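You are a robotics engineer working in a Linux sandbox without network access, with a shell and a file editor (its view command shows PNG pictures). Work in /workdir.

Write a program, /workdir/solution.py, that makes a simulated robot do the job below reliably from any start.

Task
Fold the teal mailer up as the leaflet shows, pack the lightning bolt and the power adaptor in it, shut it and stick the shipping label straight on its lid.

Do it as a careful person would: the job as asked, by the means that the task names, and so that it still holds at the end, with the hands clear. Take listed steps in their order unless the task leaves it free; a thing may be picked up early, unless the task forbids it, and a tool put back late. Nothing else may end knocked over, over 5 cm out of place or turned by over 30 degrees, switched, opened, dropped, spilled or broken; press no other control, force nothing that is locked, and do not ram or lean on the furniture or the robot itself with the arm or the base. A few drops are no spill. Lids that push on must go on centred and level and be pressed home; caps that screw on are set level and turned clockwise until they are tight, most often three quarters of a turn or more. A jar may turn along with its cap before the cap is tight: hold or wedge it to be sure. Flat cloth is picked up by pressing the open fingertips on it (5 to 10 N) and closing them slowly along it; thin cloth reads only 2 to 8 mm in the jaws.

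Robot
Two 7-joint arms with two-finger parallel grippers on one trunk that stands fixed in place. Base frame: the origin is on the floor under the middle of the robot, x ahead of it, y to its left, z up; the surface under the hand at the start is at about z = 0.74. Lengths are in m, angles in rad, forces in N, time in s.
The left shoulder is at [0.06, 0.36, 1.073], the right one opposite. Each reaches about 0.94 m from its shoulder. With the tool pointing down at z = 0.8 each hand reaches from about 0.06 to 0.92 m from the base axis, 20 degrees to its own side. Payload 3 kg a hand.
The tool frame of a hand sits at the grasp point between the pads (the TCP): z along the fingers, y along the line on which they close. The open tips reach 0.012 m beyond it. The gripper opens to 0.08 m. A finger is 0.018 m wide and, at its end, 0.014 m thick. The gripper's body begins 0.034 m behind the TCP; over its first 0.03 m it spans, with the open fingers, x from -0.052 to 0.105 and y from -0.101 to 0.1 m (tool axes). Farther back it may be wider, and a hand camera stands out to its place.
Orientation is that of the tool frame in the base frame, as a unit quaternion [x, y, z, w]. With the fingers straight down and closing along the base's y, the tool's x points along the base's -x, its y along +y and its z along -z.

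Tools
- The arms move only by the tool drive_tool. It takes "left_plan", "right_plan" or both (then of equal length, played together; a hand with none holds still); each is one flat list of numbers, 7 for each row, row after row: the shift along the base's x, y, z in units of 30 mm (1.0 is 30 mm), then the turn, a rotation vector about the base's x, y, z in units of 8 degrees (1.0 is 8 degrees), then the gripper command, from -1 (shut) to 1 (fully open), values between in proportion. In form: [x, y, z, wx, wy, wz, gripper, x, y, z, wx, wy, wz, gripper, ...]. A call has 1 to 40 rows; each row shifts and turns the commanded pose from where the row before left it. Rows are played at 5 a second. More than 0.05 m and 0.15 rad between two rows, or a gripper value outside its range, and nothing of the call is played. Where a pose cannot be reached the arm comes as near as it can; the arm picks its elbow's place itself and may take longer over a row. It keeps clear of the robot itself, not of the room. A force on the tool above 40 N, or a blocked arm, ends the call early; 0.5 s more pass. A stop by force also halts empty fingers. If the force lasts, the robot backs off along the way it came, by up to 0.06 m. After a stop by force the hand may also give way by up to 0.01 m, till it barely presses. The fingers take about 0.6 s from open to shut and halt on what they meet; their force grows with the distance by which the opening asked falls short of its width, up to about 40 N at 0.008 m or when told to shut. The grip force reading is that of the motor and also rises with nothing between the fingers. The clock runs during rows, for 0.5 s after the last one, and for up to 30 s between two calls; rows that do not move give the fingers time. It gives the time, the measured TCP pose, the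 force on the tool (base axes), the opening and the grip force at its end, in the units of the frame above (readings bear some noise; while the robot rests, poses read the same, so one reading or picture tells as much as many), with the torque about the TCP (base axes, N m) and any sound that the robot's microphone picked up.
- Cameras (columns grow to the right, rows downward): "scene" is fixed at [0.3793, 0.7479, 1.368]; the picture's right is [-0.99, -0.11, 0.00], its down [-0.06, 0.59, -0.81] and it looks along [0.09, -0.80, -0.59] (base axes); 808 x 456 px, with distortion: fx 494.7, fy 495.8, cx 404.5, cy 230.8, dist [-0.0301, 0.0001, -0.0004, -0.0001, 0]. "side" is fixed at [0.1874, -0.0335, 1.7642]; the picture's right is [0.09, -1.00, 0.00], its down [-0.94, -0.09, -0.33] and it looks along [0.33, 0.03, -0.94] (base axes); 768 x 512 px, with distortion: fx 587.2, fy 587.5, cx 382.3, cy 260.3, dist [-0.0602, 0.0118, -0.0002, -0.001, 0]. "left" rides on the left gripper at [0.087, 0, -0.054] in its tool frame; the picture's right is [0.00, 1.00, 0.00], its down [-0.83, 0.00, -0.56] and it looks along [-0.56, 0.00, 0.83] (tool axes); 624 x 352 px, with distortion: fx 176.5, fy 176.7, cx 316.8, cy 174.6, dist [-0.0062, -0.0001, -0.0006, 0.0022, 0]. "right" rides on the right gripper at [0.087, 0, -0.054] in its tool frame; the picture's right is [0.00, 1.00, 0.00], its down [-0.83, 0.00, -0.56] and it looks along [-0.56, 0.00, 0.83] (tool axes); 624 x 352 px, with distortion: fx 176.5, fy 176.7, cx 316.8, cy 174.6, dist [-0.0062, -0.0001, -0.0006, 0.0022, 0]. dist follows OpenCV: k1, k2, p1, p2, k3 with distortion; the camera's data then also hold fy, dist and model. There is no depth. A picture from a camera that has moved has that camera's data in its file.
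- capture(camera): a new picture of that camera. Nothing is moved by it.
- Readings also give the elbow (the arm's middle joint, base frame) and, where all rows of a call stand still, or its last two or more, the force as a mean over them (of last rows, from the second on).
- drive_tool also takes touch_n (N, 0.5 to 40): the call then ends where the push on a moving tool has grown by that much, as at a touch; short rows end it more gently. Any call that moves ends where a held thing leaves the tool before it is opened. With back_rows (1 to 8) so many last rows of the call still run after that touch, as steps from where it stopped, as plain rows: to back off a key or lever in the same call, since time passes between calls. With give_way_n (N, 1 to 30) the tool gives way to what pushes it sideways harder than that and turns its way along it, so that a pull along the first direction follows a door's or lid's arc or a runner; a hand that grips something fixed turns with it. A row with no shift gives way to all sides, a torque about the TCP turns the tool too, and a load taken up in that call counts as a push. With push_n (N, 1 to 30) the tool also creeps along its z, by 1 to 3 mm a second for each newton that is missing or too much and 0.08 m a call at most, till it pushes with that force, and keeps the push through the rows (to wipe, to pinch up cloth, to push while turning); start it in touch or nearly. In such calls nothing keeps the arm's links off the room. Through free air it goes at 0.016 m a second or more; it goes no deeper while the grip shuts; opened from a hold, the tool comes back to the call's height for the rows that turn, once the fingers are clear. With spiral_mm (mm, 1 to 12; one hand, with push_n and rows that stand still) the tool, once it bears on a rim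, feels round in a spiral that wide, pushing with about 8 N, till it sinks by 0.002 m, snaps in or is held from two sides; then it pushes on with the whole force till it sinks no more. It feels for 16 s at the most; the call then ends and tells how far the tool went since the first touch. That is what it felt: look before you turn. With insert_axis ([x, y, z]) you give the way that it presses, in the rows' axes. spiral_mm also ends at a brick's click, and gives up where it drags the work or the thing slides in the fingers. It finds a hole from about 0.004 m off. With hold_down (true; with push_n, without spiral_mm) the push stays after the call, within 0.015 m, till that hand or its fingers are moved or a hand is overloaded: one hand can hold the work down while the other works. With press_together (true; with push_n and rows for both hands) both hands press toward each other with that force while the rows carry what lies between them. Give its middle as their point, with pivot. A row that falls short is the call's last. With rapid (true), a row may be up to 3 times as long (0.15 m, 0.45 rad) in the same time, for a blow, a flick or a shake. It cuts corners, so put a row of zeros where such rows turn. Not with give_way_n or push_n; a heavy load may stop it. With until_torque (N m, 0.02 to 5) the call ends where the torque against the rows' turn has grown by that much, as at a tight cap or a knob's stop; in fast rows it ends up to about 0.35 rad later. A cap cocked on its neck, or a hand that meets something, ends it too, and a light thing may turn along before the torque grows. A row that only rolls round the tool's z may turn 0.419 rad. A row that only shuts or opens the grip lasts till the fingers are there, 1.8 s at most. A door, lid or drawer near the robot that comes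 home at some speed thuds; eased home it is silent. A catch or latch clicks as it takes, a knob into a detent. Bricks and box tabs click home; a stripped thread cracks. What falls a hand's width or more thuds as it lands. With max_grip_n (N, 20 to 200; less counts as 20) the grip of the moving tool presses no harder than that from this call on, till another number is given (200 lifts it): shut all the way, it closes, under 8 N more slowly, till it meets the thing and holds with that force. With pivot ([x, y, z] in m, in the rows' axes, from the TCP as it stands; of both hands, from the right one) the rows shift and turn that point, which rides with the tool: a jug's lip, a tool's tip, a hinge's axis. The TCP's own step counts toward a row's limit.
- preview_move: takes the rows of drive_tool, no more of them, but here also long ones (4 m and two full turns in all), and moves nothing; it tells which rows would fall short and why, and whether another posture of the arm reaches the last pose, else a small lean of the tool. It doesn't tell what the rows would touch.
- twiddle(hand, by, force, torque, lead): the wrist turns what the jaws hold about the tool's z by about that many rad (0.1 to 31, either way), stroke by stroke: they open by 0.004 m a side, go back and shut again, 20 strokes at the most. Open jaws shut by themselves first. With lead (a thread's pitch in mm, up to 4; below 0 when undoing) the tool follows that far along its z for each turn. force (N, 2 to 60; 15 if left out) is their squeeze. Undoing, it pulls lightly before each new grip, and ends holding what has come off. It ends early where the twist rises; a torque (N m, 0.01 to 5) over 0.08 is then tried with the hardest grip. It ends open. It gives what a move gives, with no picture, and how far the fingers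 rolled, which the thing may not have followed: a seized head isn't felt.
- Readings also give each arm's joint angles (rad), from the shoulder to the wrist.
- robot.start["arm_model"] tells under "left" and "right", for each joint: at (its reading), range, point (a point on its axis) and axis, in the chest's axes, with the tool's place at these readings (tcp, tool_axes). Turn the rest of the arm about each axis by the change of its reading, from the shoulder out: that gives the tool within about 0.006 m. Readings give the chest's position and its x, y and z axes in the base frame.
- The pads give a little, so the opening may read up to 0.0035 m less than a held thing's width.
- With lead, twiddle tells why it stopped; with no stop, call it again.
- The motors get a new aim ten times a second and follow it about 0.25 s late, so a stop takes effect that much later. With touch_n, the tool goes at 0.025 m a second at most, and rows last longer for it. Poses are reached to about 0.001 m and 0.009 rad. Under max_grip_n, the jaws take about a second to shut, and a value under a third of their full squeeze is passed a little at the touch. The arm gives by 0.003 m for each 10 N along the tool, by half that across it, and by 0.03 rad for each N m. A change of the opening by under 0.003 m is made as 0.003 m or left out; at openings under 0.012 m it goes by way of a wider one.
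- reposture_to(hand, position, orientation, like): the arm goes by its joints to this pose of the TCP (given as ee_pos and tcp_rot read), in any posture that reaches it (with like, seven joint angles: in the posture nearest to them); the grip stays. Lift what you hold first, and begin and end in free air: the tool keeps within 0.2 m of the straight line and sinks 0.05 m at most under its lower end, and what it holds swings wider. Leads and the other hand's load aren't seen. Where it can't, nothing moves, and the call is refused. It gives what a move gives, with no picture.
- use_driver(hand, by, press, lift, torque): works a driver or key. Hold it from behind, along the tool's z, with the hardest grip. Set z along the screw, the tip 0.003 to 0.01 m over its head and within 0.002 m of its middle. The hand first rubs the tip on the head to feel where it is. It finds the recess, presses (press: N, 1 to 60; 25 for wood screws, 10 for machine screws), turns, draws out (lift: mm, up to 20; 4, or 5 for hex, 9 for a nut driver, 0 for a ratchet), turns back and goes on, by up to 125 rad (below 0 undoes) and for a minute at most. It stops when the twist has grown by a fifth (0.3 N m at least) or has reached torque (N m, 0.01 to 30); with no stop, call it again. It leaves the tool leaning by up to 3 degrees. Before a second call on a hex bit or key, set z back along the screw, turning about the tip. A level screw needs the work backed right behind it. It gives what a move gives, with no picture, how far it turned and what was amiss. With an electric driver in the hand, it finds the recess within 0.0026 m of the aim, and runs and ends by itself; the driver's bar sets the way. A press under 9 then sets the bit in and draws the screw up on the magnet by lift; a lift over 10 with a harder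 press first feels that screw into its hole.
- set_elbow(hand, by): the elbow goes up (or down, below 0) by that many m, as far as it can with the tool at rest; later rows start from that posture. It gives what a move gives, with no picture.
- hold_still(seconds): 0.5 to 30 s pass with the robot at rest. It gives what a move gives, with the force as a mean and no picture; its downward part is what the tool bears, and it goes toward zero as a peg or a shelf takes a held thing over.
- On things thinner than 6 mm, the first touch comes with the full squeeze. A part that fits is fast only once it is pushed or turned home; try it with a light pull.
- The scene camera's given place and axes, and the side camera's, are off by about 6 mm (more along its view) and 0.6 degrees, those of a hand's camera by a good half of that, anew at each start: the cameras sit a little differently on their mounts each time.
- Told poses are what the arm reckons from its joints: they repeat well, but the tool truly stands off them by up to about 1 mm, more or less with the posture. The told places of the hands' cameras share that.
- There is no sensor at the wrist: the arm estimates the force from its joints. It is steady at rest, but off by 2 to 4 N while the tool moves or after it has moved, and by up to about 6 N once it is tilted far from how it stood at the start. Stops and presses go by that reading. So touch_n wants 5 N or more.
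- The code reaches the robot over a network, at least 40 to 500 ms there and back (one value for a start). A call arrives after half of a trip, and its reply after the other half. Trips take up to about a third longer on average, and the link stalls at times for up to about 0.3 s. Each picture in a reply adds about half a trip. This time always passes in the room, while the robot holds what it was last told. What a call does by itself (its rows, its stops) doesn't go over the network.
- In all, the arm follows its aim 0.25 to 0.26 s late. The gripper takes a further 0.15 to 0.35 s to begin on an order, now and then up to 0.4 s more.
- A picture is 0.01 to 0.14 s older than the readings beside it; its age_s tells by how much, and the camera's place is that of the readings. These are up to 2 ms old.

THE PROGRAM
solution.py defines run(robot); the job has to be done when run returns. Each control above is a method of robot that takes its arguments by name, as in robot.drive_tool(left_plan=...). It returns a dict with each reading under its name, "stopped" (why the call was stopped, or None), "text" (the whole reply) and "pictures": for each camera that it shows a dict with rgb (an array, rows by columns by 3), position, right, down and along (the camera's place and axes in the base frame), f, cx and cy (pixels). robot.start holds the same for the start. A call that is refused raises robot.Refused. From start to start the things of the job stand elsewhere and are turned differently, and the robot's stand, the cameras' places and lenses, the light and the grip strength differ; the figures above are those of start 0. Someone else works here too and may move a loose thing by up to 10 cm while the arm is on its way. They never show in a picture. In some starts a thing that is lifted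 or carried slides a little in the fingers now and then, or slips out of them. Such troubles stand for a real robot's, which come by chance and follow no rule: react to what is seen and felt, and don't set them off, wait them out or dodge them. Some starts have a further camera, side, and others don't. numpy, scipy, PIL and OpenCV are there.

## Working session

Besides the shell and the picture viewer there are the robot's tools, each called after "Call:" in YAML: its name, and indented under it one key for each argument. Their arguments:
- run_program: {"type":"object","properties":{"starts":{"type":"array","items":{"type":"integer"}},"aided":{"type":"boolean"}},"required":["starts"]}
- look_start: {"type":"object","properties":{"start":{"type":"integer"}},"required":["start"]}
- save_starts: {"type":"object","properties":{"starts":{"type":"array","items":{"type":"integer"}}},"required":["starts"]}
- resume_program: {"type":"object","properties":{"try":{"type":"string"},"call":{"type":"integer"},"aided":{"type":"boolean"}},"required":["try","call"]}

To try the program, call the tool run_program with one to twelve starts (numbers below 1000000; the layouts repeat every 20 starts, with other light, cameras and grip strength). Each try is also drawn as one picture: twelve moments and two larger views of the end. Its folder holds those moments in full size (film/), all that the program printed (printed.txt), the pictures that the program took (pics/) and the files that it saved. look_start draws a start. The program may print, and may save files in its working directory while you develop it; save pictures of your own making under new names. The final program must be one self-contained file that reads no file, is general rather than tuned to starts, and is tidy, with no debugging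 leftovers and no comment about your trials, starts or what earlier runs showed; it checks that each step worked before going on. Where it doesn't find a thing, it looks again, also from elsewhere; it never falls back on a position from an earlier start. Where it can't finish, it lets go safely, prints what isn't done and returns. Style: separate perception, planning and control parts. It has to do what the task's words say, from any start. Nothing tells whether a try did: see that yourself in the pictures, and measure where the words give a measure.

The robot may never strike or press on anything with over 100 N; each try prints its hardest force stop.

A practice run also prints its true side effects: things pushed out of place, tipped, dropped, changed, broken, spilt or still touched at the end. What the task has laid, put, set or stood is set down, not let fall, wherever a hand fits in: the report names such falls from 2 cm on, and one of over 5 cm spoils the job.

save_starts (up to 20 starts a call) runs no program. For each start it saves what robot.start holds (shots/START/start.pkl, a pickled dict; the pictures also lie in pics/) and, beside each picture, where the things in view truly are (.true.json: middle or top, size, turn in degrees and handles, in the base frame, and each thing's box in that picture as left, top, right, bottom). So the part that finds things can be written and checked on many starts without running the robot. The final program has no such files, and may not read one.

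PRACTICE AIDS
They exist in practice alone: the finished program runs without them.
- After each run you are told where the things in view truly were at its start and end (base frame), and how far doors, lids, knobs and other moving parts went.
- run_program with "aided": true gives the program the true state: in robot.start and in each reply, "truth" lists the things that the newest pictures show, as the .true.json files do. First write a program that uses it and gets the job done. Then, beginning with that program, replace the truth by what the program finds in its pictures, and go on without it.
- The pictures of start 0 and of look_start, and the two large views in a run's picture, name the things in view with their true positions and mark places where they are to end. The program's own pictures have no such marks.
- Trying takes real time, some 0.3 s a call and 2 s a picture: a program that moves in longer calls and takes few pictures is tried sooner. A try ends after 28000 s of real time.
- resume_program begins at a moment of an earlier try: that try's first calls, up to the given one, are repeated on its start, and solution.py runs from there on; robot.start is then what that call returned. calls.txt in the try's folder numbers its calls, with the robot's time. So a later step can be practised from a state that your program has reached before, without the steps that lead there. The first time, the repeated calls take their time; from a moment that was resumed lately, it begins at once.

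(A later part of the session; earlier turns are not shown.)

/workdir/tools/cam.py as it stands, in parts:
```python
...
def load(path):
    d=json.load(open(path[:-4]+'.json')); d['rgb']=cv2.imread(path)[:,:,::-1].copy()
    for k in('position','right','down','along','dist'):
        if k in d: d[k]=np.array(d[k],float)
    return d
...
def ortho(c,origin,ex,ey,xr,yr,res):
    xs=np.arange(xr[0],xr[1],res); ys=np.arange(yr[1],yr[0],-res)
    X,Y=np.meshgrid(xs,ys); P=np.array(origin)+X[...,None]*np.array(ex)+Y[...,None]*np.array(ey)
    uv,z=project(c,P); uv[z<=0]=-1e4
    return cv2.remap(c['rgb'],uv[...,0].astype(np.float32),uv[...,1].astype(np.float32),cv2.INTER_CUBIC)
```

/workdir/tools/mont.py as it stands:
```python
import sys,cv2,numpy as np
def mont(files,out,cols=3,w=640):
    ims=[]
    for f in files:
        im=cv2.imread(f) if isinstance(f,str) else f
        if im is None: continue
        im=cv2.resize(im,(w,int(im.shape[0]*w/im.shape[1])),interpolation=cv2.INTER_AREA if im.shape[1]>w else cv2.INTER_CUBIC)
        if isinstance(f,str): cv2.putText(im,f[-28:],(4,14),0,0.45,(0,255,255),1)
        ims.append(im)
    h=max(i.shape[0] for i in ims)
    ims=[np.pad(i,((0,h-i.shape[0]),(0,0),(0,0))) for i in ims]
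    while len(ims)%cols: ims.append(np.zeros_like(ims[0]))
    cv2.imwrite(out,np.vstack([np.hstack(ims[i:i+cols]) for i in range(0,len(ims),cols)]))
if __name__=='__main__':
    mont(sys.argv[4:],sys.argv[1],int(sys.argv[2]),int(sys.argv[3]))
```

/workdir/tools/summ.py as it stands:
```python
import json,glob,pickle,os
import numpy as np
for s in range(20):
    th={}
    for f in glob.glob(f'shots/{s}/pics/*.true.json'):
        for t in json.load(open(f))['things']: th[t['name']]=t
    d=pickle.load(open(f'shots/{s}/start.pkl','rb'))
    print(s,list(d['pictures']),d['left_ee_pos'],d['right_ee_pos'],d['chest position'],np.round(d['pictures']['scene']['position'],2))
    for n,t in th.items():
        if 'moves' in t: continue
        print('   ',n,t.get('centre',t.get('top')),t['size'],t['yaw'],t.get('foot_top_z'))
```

```bash
cd /workdir; ls; ls runs; cat src/base0.py; cat src/e8.py
```

```text
pics
runs
shots
solution.py
src
start0
tools
view
002_start10
003_start3
004_start16
005_start16
006_start16
007_start6
008_start6
import time, pickle
import numpy as np, cv2
from scipy.spatial.transform import Rotation as Rot, Slerp
np.set_printoptions(precision=4,suppress=True,linewidth=200)
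def unit(v):
    v=np.asarray(v,float); return v/np.linalg.norm(v)
def frame(z,y):
    z=unit(z); y=np.asarray(y,float); y=unit(y-z*(y@z)); return np.column_stack([np.cross(y,z),y,z])
DOWN=frame([0,0,-1],[0,1,0])
def rot(axis,deg): return Rot.from_rotvec(unit(axis)*np.radians(deg)).as_matrix()
class Bot:
    def __init__(s,robot):
        s.r=robot; s.last=robot.start
        s.grip={h:float(np.clip(robot.start[h+'_grip_width']/0.04-1,-1,1)) for h in('left','right')}
        for h in s.grip:
            if s.grip[h]<-0.7: s.grip[h]=-1.0
        s.cmd={h:s.pose(h) for h in s.grip}
    def pose(s,h):
        return np.array(s.last[h+'_ee_pos']),Rot.from_quat(s.last[h+'_tcp_rot']).as_matrix()
    def rows(s,h,pts,step=0.04,turn=0.12):
        p,R=s.cmd[h]; g=s.grip[h]; out=[]
        for pt in pts:
            q,Q=pt[0],pt[1]
            if len(pt)>2 and pt[2] is not None: g=pt[2]/0.04-1
            d=np.array(q)-p; w=Rot.from_matrix(Q@R.T).as_rotvec()
            n=max(1,int(np.ceil(max(np.linalg.norm(d)/step,np.linalg.norm(w)/turn)-1e-6)))
            out+= [list(d/n/0.03)+list(w/n/np.radians(8))+[g]]*n
            p,R=np.array(q),Q
        s.grip[h]=g; s.cmd[h]=(p,R)
        return out
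    def go(s,h,pts,step=0.04,turn=0.12,**kw):
        return s.play({h:s.rows(h,pts,step,turn)},**kw)
    def go2(s,L,Rr,step=0.04,turn=0.12,**kw):
        P={'left':s.rows('left',L,step,turn),'right':s.rows('right',Rr,step,turn)}
        n=max(map(len,P.values()))
        for h in P: P[h]+=[[0]*6+[s.grip[h]]]*(n-len(P[h]))
        return s.play(P,**kw)
    def play(s,P,**kw):
        n=max(map(len,P.values()))
        for i in range(0,n,40):
            s.last=s.r.drive_tool(**{h+'_plan':[float(x) for r in rows[i:i+40] for x in r] for h,rows in P.items()},**kw)
            extra=[l for l in s.last['text'].split('\n') if not l.startswith(('clock','left_','right_','chest','left joints','right joints','stops so'))]
            if extra and not ('touch_n' in kw and 'as much as was asked' in extra[0]): print('  !!',[e[:230] for e in extra])
            if s.last['stopped']:
                for h in P: s.cmd[h]=s.pose(h)
                break
        for h in P:
            if 'push_n' in kw: s.cmd[h]=s.pose(h)
            e=np.linalg.norm(s.pose(h)[0]-s.cmd[h][0]); a=np.linalg.norm(Rot.from_matrix(s.pose(h)[1]@s.cmd[h][1].T).as_rotvec())
            if e>0.008 or a>0.04: print('  !! off',h,round(e,4),round(a,3),s.last[h+'_joint angles'])
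        return s.last
    def shift(s,h,d,w=None,**kw):
        p,R=s.cmd[h]; return s.go(h,[(p+np.array(d)/1000,R,w)],**kw)
    def F(s,h): return np.array(s.last[h+'_contact_force'])
    def truth(s): return {t['name'].replace('teal mailer ',''):t for t in s.last.get('truth',[])}
    def angles(s): 
        T=s.truth(); m=T.get('teal mailer')
        return (str((m['centre'],m['yaw'],m['tilt'])) if m else '')+' '+' '.join(f"{''.join(w[0] for w in n.split())}={t['now']:.0f}" for n,t in sorted(T.items()) if 'now' in t and abs(t['now'])>0.5)
    def cap(s,c):
        r=s.r.capture(camera=c)
        if 'truth' in r: s.last=dict(s.last,truth=r['truth'])
        return r['pictures'][c]
    def wait(s,t): s.last=s.r.hold_still(seconds=t); return s.last
REF={'back wall':(0,88),'front wall':(0,-87.8),'lid':(0,174.5),'tuck flap':(0,257.3),'left back ear':(-115,86.8),'right back ear':(115,86.8),'left front ear':(-115,-86.8),'right front ear':(115,-86.8),'left inner wall':(-194,0),'right inner wall':(194,0),'left outer wall':(-125,0),'right outer wall':(125,0),'left wall top':(-159.8,0),'right wall top':(159.8,0),'left lid wing':(-105.2,174.8),'right lid wing':(105.2,174.8),'teal mailer':(0,0)}
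class Blank:
    def __init__(s,T):
        A=[];Bp=[]
        for n,t in T.items():
            if n in REF and abs(t.get('now',0))<0.5 and t['centre'][2]<0.7425: A.append(np.array(REF[n])/1000); Bp.append(t['centre'][:2])
        A=np.array(A);Bp=np.array(Bp); a=A-A.mean(0); b=Bp-Bp.mean(0)
        s.yaw=np.arctan2((a[:,0]*b[:,1]-a[:,1]*b[:,0]).sum(),(a*b).sum()) if len(A)>2 else np.radians(T['teal mailer']['yaw'])
        s.R=rot([0,0,1],np.degrees(s.yaw)); s.o=np.r_[Bp.mean(0)-s.R[:2,:2]@A.mean(0),0.74]
    def p(s,x,y,z): return s.o+s.R@np.array([x,y,z])/1000
    def d(s,*v): return s.R@np.array(v,float)
    def loc(s,p): return s.R.T@(np.array(p)-s.o)*1000
def tool(z,x):
    z=unit(z); x=np.asarray(x,float); x=unit(x-z*(x@z)); return np.column_stack([x,np.cross(z,x),z])
def at(P,R,off):
    return np.asarray(P)-R@(np.array(off,float)/1000)
def blank_from(T):
    B=Blank.__new__(Blank); m=T['teal mailer']; B.yaw=np.radians(m['yaw']); B.R=rot([0,0,1],m['yaw']); B.o=np.r_[m['centre'][:2],0.74]; return B
def run(robot):
    b=Bot(robot); h='right'
    b.shift(h,[-20,-100,120]); b.shift('left',[0,0,100])
    b.shift(h,[0,-120,0])
    b.cap('left'); b.cap('right'); B=blank_from(b.truth()); print(B.o,np.degrees(B.yaw),b.angles())
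    def rep(n): print(n,B.loc(b.pose(h)[0]).round(1),b.F(h),b.F('left'),b.last['left_grip_width'],b.angles())
    a=b.truth()['front wall']['now']
    R0=tool([0,0,-1],B.d(-1,0,0))
    def wall(a,r,w): 
        return (B.p(-50,-56.3-r*np.cos(np.radians(a)),1.5+r*np.sin(np.radians(a))),rot(B.d(1,0,0),90-a)@R0,w)
    b.go('left',[wall(a,130,0.04),wall(a,50,0.04)]); b.cap('left')
    b.go('left',[wall(a,50,0)]*3); rep('pinched')
    b.go('left',[wall(x,48,0) for x in np.linspace(a,90,5)],step=0.005); rep('upright')
    R=tool([0,0,-1],B.d(1,0,0))
    def ear(a,r=42,z=42,side=1):
        t=np.radians(a); return (B.p(90+r*np.cos(t)+side*15*np.sin(t),-56.3+r*np.sin(t)-side*15*np.cos(t),z),R,0)
    def E(): return b.truth().get('right front ear',{}).get('now')
    b.go(h,[ear(-15,z=150),ear(-15)]); b.cap('right'); rep('at ear')
    b.go(h,[ear(x) for x in range(0,101,20)],step=0.012); rep('ear 100')
    b.go(h,[ear(x) for x in range(80,19,-20)],step=0.012); rep('rel')
    b.go(h,[ear(20,z=100),ear(90,z=100,side=-1),ear(90,side=-1)]); b.cap('right'); rep('behind')
    for tgt in (20,0,-20,-50,-80):
        b.go(h,[ear(x,side=-1) for x in np.linspace(tgt+40,tgt,4)],step=0.008); rep(tgt)
        if np.linalg.norm(b.F(h))>12: break
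        b.go(h,[ear(x,side=-1) for x in np.linspace(tgt+20,max(tgt+60,30),3)],step=0.015); rep('   rel')
    b.shift(h,[0,0,150]); rep('end')
    b.shift('left',[0,0,80],step=0.01); b.cap('scene'); b.cap('side'); rep('lifted'); print(b.truth().get('tuck flap'))
```

View /workdir/start0/pics/000_scene.png

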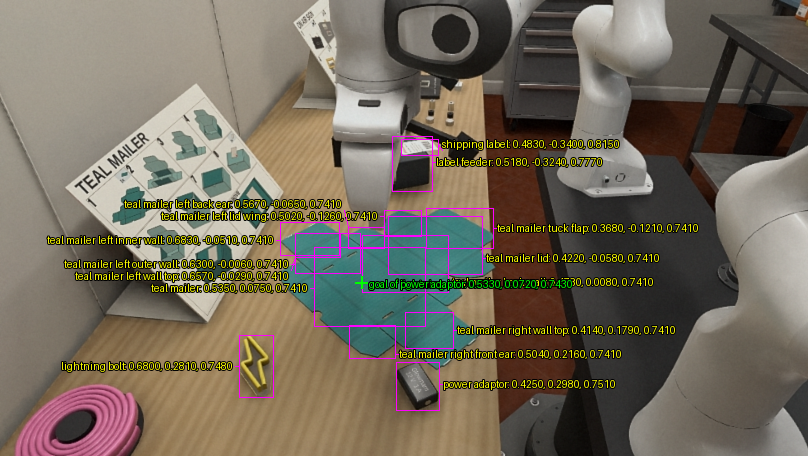

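View /workdir/start0/pics/000_side.png

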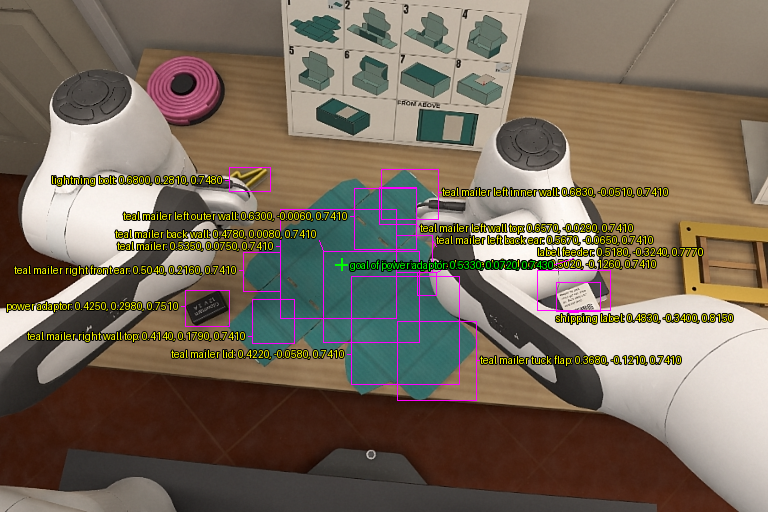

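Call:
resume_program:
  try: "006_start16"
  call: 48
  aided: true

```text
start 16: the program ran to its end; ended at 172 s after 29 calls; force stops 0; side effects: order box front is still touched; picture: runs/009_start16/film.png
truly, at the start (base frame, m): teal mailer middle [0.423, 0.002, 0.741], turned -82.0 degrees; lightning bolt middle [0.537, 0.267, 0.748], turned -145.0 degrees; teal mailer inside top [0.427, 0.002, 0.743], turned -82.0 degrees; power adaptor middle [0.549, 0.404, 0.751], turned 160.0 degrees; shipping label middle [0.602, -0.355, 0.815], turned -65.0 degrees; label feeder middle [0.637, -0.339, 0.777], turned -65.0 degrees; teal mailer left lid wing middle [0.582, 0.13, 0.741], turned to 0.0 degrees (shut 90.0, open 0.0); teal mailer right back ear middle [0.525, -0.1, 0.741], turned to 0.0 degrees (shut 90.0, open 0.0); teal mailer right inner wall middle [0.45, -0.191, 0.741], turned to 0.0 degrees (shut 90.0, open 0.0); teal mailer right wall top middle [0.445, -0.157, 0.741], turned to 0.0 degrees (shut 90.0, open 0.0); teal mailer left back ear middle [0.493, 0.127, 0.741], turned to 0.0 degrees (shut 90.0, open 0.0); teal mailer right lid wing middle [0.611, -0.079, 0.741], turned to 0.0 degrees (shut 90.0, open 0.0); teal mailer right outer wall middle [0.44, -0.122, 0.741], turned to -0.0 degrees (shut 90.0, open 0.0); teal mailer left inner wall middle [0.397, 0.194, 0.741], turned to 0.0 degrees (shut 90.0, open 0.0); pink neon reel middle [0.875, 0.38, 0.758], turned 12.0 degrees; teal mailer left wall top middle [0.401, 0.16, 0.741], turned to 0.0 degrees (shut 90.0, open 0.0)
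truly, at the end (base frame, m): teal mailer middle [0.426, 0.002, 0.806], turned -82.0 degrees; lightning bolt middle [0.537, 0.267, 0.748], turned -145.0 degrees; teal mailer inside top [0.43, 0.002, 0.806], turned -82.0 degrees; power adaptor middle [0.549, 0.404, 0.751], turned 160.0 degrees; shipping label middle [0.602, -0.355, 0.815], turned -65.0 degrees; teal mailer front wall middle [0.372, -0.006, 0.851], turned to 75.5 degrees (shut 90.0, open 0.0); teal mailer left front ear middle [0.356, 0.108, 0.85], turned to -0.0 degrees (shut 90.0, open 0.0); teal mailer right front ear middle [0.377, -0.119, 0.85], turned to -26.3 degrees (shut 90.0, open 0.0); teal mailer left outer wall middle [0.409, 0.125, 0.805], turned to 0.1 degrees (shut 90.0, open 0.0); teal mailer right outer wall middle [0.444, -0.122, 0.806], turned to 0.0 degrees (shut 90.0, open 0.0); teal mailer right wall top middle [0.448, -0.157, 0.806], turned to -0.0 degrees (shut 90.0, open 0.0); teal mailer left wall top middle [0.404, 0.16, 0.805], turned to -0.0 degrees (shut 90.0, open 0.0); teal mailer right inner wall middle [0.453, -0.191, 0.806], turned to -0.0 degrees (shut 90.0, open 0.0); teal mailer left inner wall middle [0.399, 0.194, 0.805], turned to -0.0 degrees (shut 90.0, open 0.0); teal mailer back wall middle [0.511, 0.013, 0.784], turned to 1.1 degrees (shut 90.0, open 0.0); teal mailer left back ear middle [0.494, 0.127, 0.784], turned to 0.1 degrees (shut 90.0, open 0.0)
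truly, parts that move: teal mailer left lid wing turns from 90 (shut) to 0 (open) degrees: 0 at the start, 0 to 0.2 on the way, 0.2 at the end; teal mailer right back ear turns from 90 (shut) to 0 (open) degrees: 0 at the start, 0 to 0.2 on the way, 0.2 at the end; teal mailer right inner wall turns from 90 (shut) to 0 (open) degrees: 0 at the start, 0 to 0 on the way, -0 at the end; teal mailer right wall top turns from 90 (shut) to 0 (open) degrees: 0 at the start, 0 to 0 on the way, -0 at the end; teal mailer left back ear turns from 90 (shut) to 0 (open) degrees: 0 at the start, 0 to 0.1 on the way, 0.1 at the end; teal mailer right lid wing turns from 90 (shut) to 0 (open) degrees: 0 at the start, 0 to 0.3 on the way, 0.3 at the end; teal mailer right outer wall turns from 90 (shut) to 0 (open) degrees: -0 at the start, -0 to 0.5 on the way, 0 at the end; teal mailer left inner wall turns from 90 (shut) to 0 (open) degrees: 0 at the start, 0 to 0 on the way, -0 at the end
[0.43  0.003 0.74 ] -82.0 ([0.43, 0.003, 0.742], -82.0, 0) fw=74
pinched [242.6 -86.8 169.7] [-1.6 -0.1  1.6] [-0.6  0.   2.6] 0.0026 ([0.427, 0.002, 0.742], -82.0, 0) fw=74
upright [242.7 -87.  169.7] [-1.8 -0.2  1.5] [-3.3  0.5  8.3] 0.0026 ([0.427, 0.001, 0.741], -82.0, 0) fw=90
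at ear [125.5 -81.4  41.4] [-1.8 -2.1  2.3] [-2.2  0.6 10.6] 0.0026 ([0.428, 0.002, 0.742], -82.0, 0) fw=90 rfe=3
ear 100 [ 97.7 -12.2  40.8] [-1.4 -2.9  1.7] [-0.1  2.7  7.3] 0.0026 ([0.428, 0.003, 0.742], -81.0, 0) fw=90 rfe=101
rel [134.6 -56.1  41. ] [ 0.6 -1.4  1.5] [ 1.1 -1.2  2.8] 0.0026 ([0.428, 0.002, 0.742], -82.0, 0) fw=90 rfe=51
behind [ 74.8 -14.   40.8] [-0.1  0.3  0.2] [ 1.1 -2.7  4. ] 0.0026 ([0.428, 0.002, 0.742], -82.0, 0) fw=90 rfe=51
20 [123.7 -27.9  41.3] [1.4 1.9 0.5] [ 0.3 -1.8  4.4] 0.0026 ([0.428, 0.002, 0.742], -82.0, 0) fw=90 rfe=17
   rel [ 82.5 -12.   40.4] [-3.1  1.1  1.3] [-0.1 -0.4  4.1] 0.0026 ([0.428, 0.002, 0.741], -82.0, 0) fw=90 rfe=36
0 [131.7 -41.   40.5] [0.6 1.  2.2] [-0.4 -0.1  4.5] 0.0026 ([0.427, 0.002, 0.742], -82.0, 0) fw=90 rfe=-8
   rel [ 97.7 -12.6  40.7] [-3.2 -0.3 -0.7] [-1.  -0.1  5.5] 0.0026 ([0.428, 0.002, 0.742], -82.0, 0) fw=90 rfe=12
-20 [134.8 -56.2  41. ] [-0.6 -0.6  1.7] [-1.3 -0.1  5.2] 0.0026 ([0.427, 0.002, 0.742], -82.0, 0) fw=90 rfe=-26
   rel [112.2 -17.6  40.7] [-1.7 -0.2  0.7] [-0.3  0.7  4.9] 0.0026 ([0.428, 0.002, 0.742], -82.0, 0) fw=90 rfe=-6
-50 [128.6 -78.7  40.9] [ 1.1 -0.9  0.7] [-0.7 -1.   6.5] 0.0026 ([0.427, 0.002, 0.742], -82.0, 0) fw=90 rfe=-52
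   rel [118.8 -22.6  41.1] [-1.6 -1.   0.3] [-0.4 -1.1  6.1] 0.0026 ([0.428, 0.002, 0.742], -82.0, 0) fw=90 rfe=-7
-80 [112.1 -95.   41.2] [ 0.7 -0.9  0.2] [-0.1  0.2  5.3] 0.0026 ([0.427, 0.002, 0.742], -82.0, 0) fw=90 rfe=-77
   rel [118.4 -21.9  40.7] [-0.2  1.8  0.1] [ 0.3 -2.   5.1] 0.0026 ([0.428, 0.002, 0.742], -82.0, 0) fw=90 rfe=-26
end [118.3 -22.6 190.4] [-2.1 -1.9  0.2] [0.7 2.5 7.7] 0.0026 ([0.428, 0.002, 0.742], -82.0, 0) fw=90 rfe=-26
lifted [118.1 -22.2 190.8] [-1.2 -0.4  1.1] [-0.7 -0.3  0.6] 0.0026 ([0.426, 0.002, 0.806], -82.0, 15) bw=1 fw=76 rfe=-26
None
```

View /workdir/runs/009_start16/film.png

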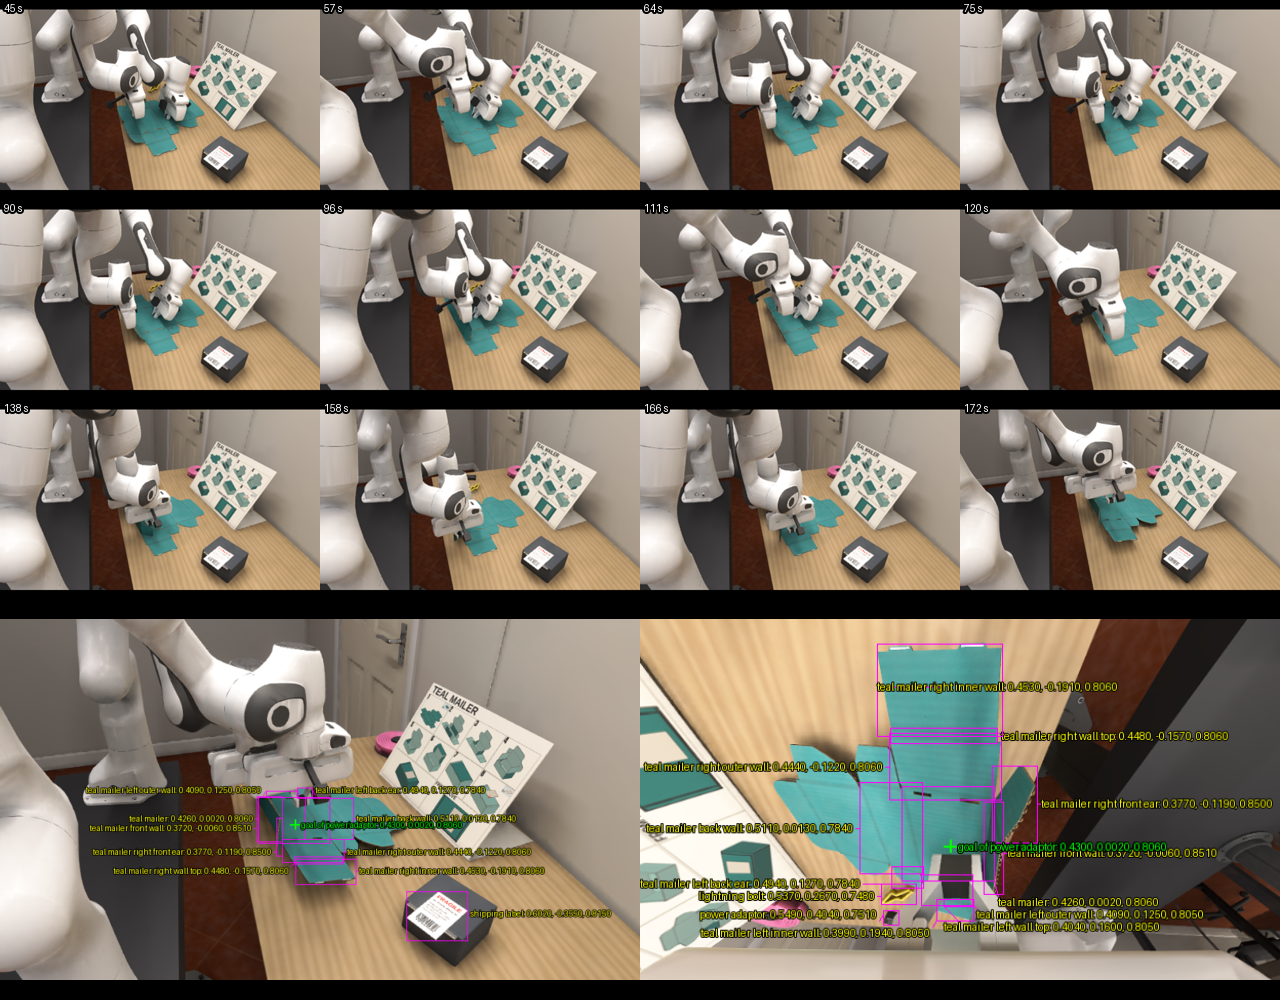

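```bash
cd /workdir; cat tools/geom.py | head -80; cat tools/pics.py; cat tools/cam.py; ls runs/009_start16/pics; cat runs/009_start16/calls.txt | head -40
```

```text
import json,glob,pickle,os
import numpy as np
from collections import defaultdict
acc=defaultdict(list)
for s in range(20):
    th={}
    for f in glob.glob(f'shots/{s}/pics/*.true.json'):
        for t in json.load(open(f))['things']: th[t['name']]=t
    m=th['teal mailer']; c=np.array(m['centre']); a=np.radians(m['yaw'])
    R=np.array([[np.cos(a),-np.sin(a),0],[np.sin(a),np.cos(a),0],[0,0,1]])
    for n,t in th.items():
        if 'moves' in t:
            acc[n,'centre'].append(R.T@(np.array(t['centre'])-c))
            acc[n,'pivot'].append(R.T@(np.array(t['pivot'])-c))
            acc[n,'axis'].append(R.T@(np.array(t['axis'])))
            acc[n,'so'].append(t['shut_open']+[t['now']])
            for h in t.get('handles',[]): acc[n,'handle'].append(R.T@(np.array(h)-c))
        elif 'top' in t: acc[n,'top'].append(R.T@(np.array(t['top'])-c))
for k in sorted(acc): print(k,len(acc[k]),np.round(np.mean(acc[k],0)*(1000 if k[1] not in('axis','so') else 1),1))
import sys,glob,cv2,os
sys.path.insert(0,os.path.dirname(__file__))
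from mont import mont
# usage: pics.py [run|-] cols width [filter words / ranges]
run=sys.argv[1]
d=sorted(glob.glob('runs/*'))[-1] if run=='-' else glob.glob(f'runs/{int(run):03d}_*')[0]
fs=[f for f in sorted(glob.glob(d+'/pics/*.png')) if not os.path.basename(f).startswith('000')]
for a in sys.argv[4:]:
    if a.isalpha(): fs=[f for f in fs if a in os.path.basename(f)]
    elif ':' in a:
        lo,hi=map(int,a.split(':')); fs=[f for f in fs if lo<=int(os.path.basename(f).split('_')[0])<=hi]
    elif a[0]=='-': fs=fs[int(a):]
    else: fs=[f for f in fs if int(os.path.basename(f).split('_')[0]) in map(int,a.split(','))]
ims=[]
for f in fs:
    im=cv2.imread(f)
    if 'left' in f or 'right' in f: im=im[::-1,::-1].copy()
    cv2.putText(im,os.path.basename(f)[:-4],(4,16),0,0.6,(0,0,255),2); ims.append(im)
print(d,len(ims)); mont(ims,'view/m.png',int(sys.argv[2]),int(sys.argv[3]))
import json,cv2,numpy as np
def load(path):
    d=json.load(open(path[:-4]+'.json')); d['rgb']=cv2.imread(path)[:,:,::-1].copy()
    for k in('position','right','down','along','dist'):
        if k in d: d[k]=np.array(d[k],float)
    return d
def project(c,P):
    d=np.asarray(P,float)-c['position']; z=d@c['along']; x=d@c['right']/z; y=d@c['down']/z
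    k1,k2,p1,p2,k3=c.get('dist',np.zeros(5)); r=x*x+y*y; g=1+k1*r+k2*r*r+k3*r**3
    u=x*g+2*p1*x*y+p2*(r+2*x*x); v=y*g+p1*(r+2*y*y)+2*p2*x*y
    return np.stack([c['f']*u+c['cx'],c.get('fy',c['f'])*v+c['cy']],-1),z
def ortho(c,origin,ex,ey,xr,yr,res):
    xs=np.arange(xr[0],xr[1],res); ys=np.arange(yr[1],yr[0],-res)
    X,Y=np.meshgrid(xs,ys); P=np.array(origin)+X[...,None]*np.array(ex)+Y[...,None]*np.array(ey)
    uv,z=project(c,P); uv[z<=0]=-1e4
    return cv2.remap(c['rgb'],uv[...,0].astype(np.float32),uv[...,1].astype(np.float32),cv2.INTER_CUBIC)
072_left.json
072_left.png
073_right.json
073_right.png
076_left.json
076_left.png
081_right.json
081_right.png
086_right.json
086_right.png
102_scene.json
102_scene.png
103_side.json
103_side.png
1 0.3 s capture
2 3.1 s drive_tool
3 6.6 s drive_tool
4 11.2 s drive_tool
5 12.8 s drive_tool
6 15.5 s drive_tool
7 17.6 s drive_tool
8 19.0 s drive_tool
9 19.5 s capture
10 21.9 s drive_tool
11 24.1 s drive_tool
12 26.4 s drive_tool
13 28.6 s drive_tool
14 30.7 s drive_tool
15 32.9 s drive_tool
16 35.1 s drive_tool
17 35.6 s capture
18 37.0 s drive_tool
19 41.0 s hold_still
20 44.9 s hold_still
21 49.0 s hold_still
22 50.8 s drive_tool
23 52.0 s drive_tool
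24 52.5 s capture
25 53.3 s capture
26 55.5 s drive_tool
27 57.1 s drive_tool
28 59.5 s drive_tool
29 60.0 s capture
30 64.1 s drive_tool
31 65.7 s drive_tool
32 67.7 s hold_still
33 69.7 s drive_tool
34 72.7 s hold_still
35 75.2 s drive_tool
36 77.3 s hold_still
37 79.7 s drive_tool
38 82.7 s hold_still
39 85.7 s drive_tool
40 87.7 s hold_still
```

```bash
cd /workdir; ls view; python3 tools/summ.py | head -50
```

```text
a.png
m.png
0 ['scene', 'right', 'left', 'side'] [0.4722, 0.2486, 1.0472] [0.4984, -0.1549, 0.9808] [0.0, 0.0, 1.0731] [0.38 0.75 1.37]
    teal mailer [0.535, 0.075, 0.741] [0.186, 0.113, 0.003] 140.0 [0.74, 0.743]
    lightning bolt [0.68, 0.281, 0.748] [0.12, 0.05, 0.017] 112.0 [0.74, 0.757]
    teal mailer inside [0.533, 0.072, 0.743] [0.142, 0.086] 140.0 None
    power adaptor [0.425, 0.298, 0.751] [0.066, 0.038, 0.022] 123.0 [0.74, 0.762]
    shipping label [0.483, -0.34, 0.815] [0.06, 0.09, 0.0] -65.0 [0.814, 0.816]
    label feeder [0.518, -0.324, 0.777] [0.12, 0.118, 0.075] -65.0 [0.74, 0.815]
1 ['scene', 'right', 'left', 'side'] [0.4699, 0.3916, 1.0586] [0.4821, -0.0536, 1.0219] [-0.0002, -0.0002, 1.0732] [ 0.19 -0.93  1.54]
    teal mailer [0.474, 0.033, 0.741] [0.186, 0.113, 0.003] -25.0 [0.74, 0.743]
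    lightning bolt [0.658, 0.397, 0.748] [0.12, 0.05, 0.017] 82.0 [0.74, 0.757]
    teal mailer inside [0.476, 0.037, 0.743] [0.142, 0.086] -25.0 None
    power adaptor [0.483, 0.386, 0.751] [0.066, 0.038, 0.022] -124.0 [0.74, 0.762]
    shipping label [0.607, -0.252, 0.815] [0.06, 0.09, 0.0] -61.0 [0.814, 0.816]
    label feeder [0.641, -0.234, 0.777] [0.12, 0.118, 0.075] -61.0 [0.74, 0.815]
2 ['scene', 'right', 'left', 'side'] [0.6069, 0.2261, 1.0317] [0.439, -0.2824, 0.9881] [0.0001, -0.0001, 1.073] [ 0.09 -1.09  1.54]
    teal mailer [0.487, -0.149, 0.741] [0.186, 0.113, 0.003] 17.0 [0.74, 0.743]
    lightning bolt [0.503, 0.276, 0.748] [0.12, 0.05, 0.017] 108.0 [0.74, 0.757]
    teal mailer inside [0.486, -0.145, 0.743] [0.142, 0.086] 17.0 None
    power adaptor [0.32, 0.276, 0.751] [0.066, 0.038, 0.022] -129.0 [0.74, 0.762]
    shipping label [0.508, -0.395, 0.815] [0.06, 0.09, 0.0] -90.0 [0.814, 0.816]
    label feeder [0.546, -0.395, 0.777] [0.12, 0.118, 0.075] -90.0 [0.74, 0.815]
3 ['scene', 'right', 'left', 'side'] [0.465, 0.2588, 1.0022] [0.546, -0.1804, 1.0042] [-0.0, -0.0, 1.073] [-0.09  1.16  2.01]
    teal mailer [0.5, -0.037, 0.741] [0.186, 0.113, 0.003] -86.0 [0.74, 0.743]
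    lightning bolt [0.563, 0.415, 0.748] [0.12, 0.05, 0.017] -150.0 [0.74, 0.757]
    teal mailer inside [0.504, -0.036, 0.743] [0.142, 0.086] -86.0 None
    power adaptor [0.621, 0.285, 0.751] [0.066, 0.038, 0.022] -62.0 [0.74, 0.762]
    shipping label [0.695, -0.324, 0.815] [0.06, 0.09, 0.0] -112.0 [0.814, 0.816]
4 ['scene', 'right', 'left', 'side'] [0.6441, 0.2463, 1.0609] [0.6207, -0.2598, 0.9895] [-0.0001, -0.0001, 1.073] [0.07 0.58 1.4 ]
    teal mailer [0.519, 0.004, 0.741] [0.186, 0.113, 0.003] -118.0 [0.74, 0.743]
    lightning bolt [0.448, 0.271, 0.748] [0.12, 0.05, 0.017] -100.0 [0.74, 0.757]
    teal mailer inside [0.522, 0.002, 0.743] [0.142, 0.086] -118.0 None
    power adaptor [0.548, 0.219, 0.751] [0.066, 0.038, 0.022] 58.0 [0.74, 0.762]
    shipping label [0.689, -0.424, 0.815] [0.06, 0.09, 0.0] -84.0 [0.814, 0.816]
    label feeder [0.727, -0.42, 0.777] [0.12, 0.118, 0.075] -84.0 [0.74, 0.815]
5 ['scene', 'right', 'left', 'side'] [0.5186, 0.2334, 1.0002] [0.5621, -0.2499, 1.0167] [0.0001, 0.0, 1.0732] [0.96 0.39 1.62]
    teal mailer [0.54, -0.007, 0.741] [0.186, 0.113, 0.003] -116.0 [0.74, 0.743]
    lightning bolt [0.521, 0.299, 0.748] [0.12, 0.05, 0.017] -13.0 [0.74, 0.757]
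    teal mailer inside [0.543, -0.009, 0.743] [0.142, 0.086] -116.0 None
    power adaptor [0.666, 0.254, 0.751] [0.066, 0.038, 0.022] -8.0 [0.74, 0.762]
    shipping label [0.763, -0.259, 0.815] [0.06, 0.09, 0.0] -127.0 [0.814, 0.816]
    label feeder [0.794, -0.282, 0.777] [0.12, 0.118, 0.075] -127.0 [0.74, 0.815]
6 ['scene', 'right', 'left', 'side'] [0.5373, 0.2248, 0.9843] [0.5894, -0.1602, 1.0825] [0.0002, 0.0001, 1.0729] [ 0.16 -0.93  1.56]
    teal mailer [0.457, -0.013, 0.741] [0.186, 0.113, 0.003] -78.0 [0.74, 0.743]
    lightning bolt [0.744, 0.174, 0.748] [0.12, 0.05, 0.017] 7.0 [0.74, 0.757]
    teal mailer inside [0.461, -0.013, 0.743] [0.142, 0.086] -78.0 None
    power adaptor [0.574, 0.371, 0.751] [0.066, 0.038, 0.022] 39.0 [0.74, 0.762]
    shipping label [0.643, -0.276, 0.815] [0.06, 0.09, 0.0] -94.0 [0.814, 0.816]
    label feeder [0.681, -0.279, 0.777] [0.12, 0.118, 0.075] -94.0 [0.74, 0.815]
7 ['scene', 'right', 'left', 'side'] [0.4572, 0.3706, 1.0024] [0.5198, -0.029, 1.0193] [0.0001, -0.0001, 1.073] [-0.07  1.11  2.06]
    teal mailer [0.513, 0.171, 0.741] [0.186, 0.113, 0.003] -54.0 [0.74, 0.743]Exception ignored on flushing sys.stdout:
BrokenPipeError: [Errno 32] Broken pipe
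```

```bash
cd /workdir; python3 - <<'E'
import json,glob,pickle,numpy as np,cv2,sys
sys.path.insert(0,'tools')
from cam import *
from mont import mont
for s in range(20):
    th={}
    for f in glob.glob(f'shots/{s}/pics/*.true.json'):
        for t in json.load(open(f))['things']: th[t['name']]=t
    g=lambda n: (th[n]['centre'][:2],th[n]['yaw']) if n in th else None
    print(s,g('teal mailer'),g('lightning bolt'),g('power adaptor'),g('label feeder'))
ims=[]
for s in range(20):
    c=load(glob.glob(f'shots/{s}/pics/*side.png')[0])
    o=ortho(c,[0,0,0.74],[0,-1,0],[1,0,0],(-0.6,0.6),(0.1,1.0),0.003)[:,:,::-1].copy()
    cv2.putText(o,str(s),(4,20),0,0.7,(0,0,255),2); ims.append(o)
mont(ims,'view/m.png',4,400)
E
```

```text
0 ([0.535, 0.075], 140.0) ([0.68, 0.281], 112.0) ([0.425, 0.298], 123.0) ([0.518, -0.324], -65.0)
1 ([0.474, 0.033], -25.0) ([0.658, 0.397], 82.0) ([0.483, 0.386], -124.0) ([0.641, -0.234], -61.0)
2 ([0.487, -0.149], 17.0) ([0.503, 0.276], 108.0) ([0.32, 0.276], -129.0) ([0.546, -0.395], -90.0)
3 ([0.5, -0.037], -86.0) ([0.563, 0.415], -150.0) ([0.621, 0.285], -62.0) None
4 ([0.519, 0.004], -118.0) ([0.448, 0.271], -100.0) ([0.548, 0.219], 58.0) ([0.727, -0.42], -84.0)
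5 ([0.54, -0.007], -116.0) ([0.521, 0.299], -13.0) ([0.666, 0.254], -8.0) ([0.794, -0.282], -127.0)
6 ([0.457, -0.013], -78.0) ([0.744, 0.174], 7.0) ([0.574, 0.371], 39.0) ([0.681, -0.279], -94.0)
7 ([0.513, 0.171], -54.0) ([0.641, 0.442], -56.0) ([0.487, 0.374], -126.0) None
8 ([0.462, 0.11], -95.0) ([0.675, 0.304], -46.0) ([0.378, 0.355], -34.0) ([0.661, -0.274], -60.0)
9 ([0.474, 0.078], -106.0) ([0.694, 0.335], -28.0) ([0.455, 0.388], 0.0) ([0.689, -0.201], -104.0)
10 ([0.324, 0.005], -91.0) ([0.31, 0.346], -87.0) ([0.51, 0.253], -113.0) ([0.512, -0.311], -114.0)
11 ([0.566, 0.016], -128.0) ([0.692, 0.363], -76.0) ([0.497, 0.277], 5.0) ([0.641, -0.379], -77.0)
12 ([0.636, -0.005], 157.0) ([0.575, 0.421], 95.0) ([0.778, 0.179], 23.0) None
13 ([0.335, -0.046], -76.0) ([0.588, 0.245], 178.0) ([0.417, 0.265], 141.0) ([0.492, -0.381], -69.0)
14 ([0.344, -0.038], -87.0) ([0.399, 0.246], 169.0) ([0.559, 0.179], -84.0) ([0.576, -0.353], -114.0)
15 ([0.54, 0.119], -104.0) ([0.76, 0.286], 38.0) ([0.825, 0.162], 58.0) ([0.713, -0.28], -84.0)
16 ([0.423, 0.002], -82.0) ([0.537, 0.267], -145.0) ([0.549, 0.404], 160.0) ([0.637, -0.339], -65.0)
17 ([0.439, 0.071], -49.0) ([0.438, 0.399], -108.0) ([0.325, 0.44], 154.0) ([0.497, -0.224], -62.0)
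18 ([0.549, -0.008], -61.0) ([0.799, 0.331], -48.0) ([0.525, 0.327], -128.0) ([0.692, -0.285], -76.0)
19 ([0.592, -0.034], 7.0) ([0.719, 0.385], 137.0) ([0.45, 0.338], -143.0) ([0.646, -0.345], -90.0)
```

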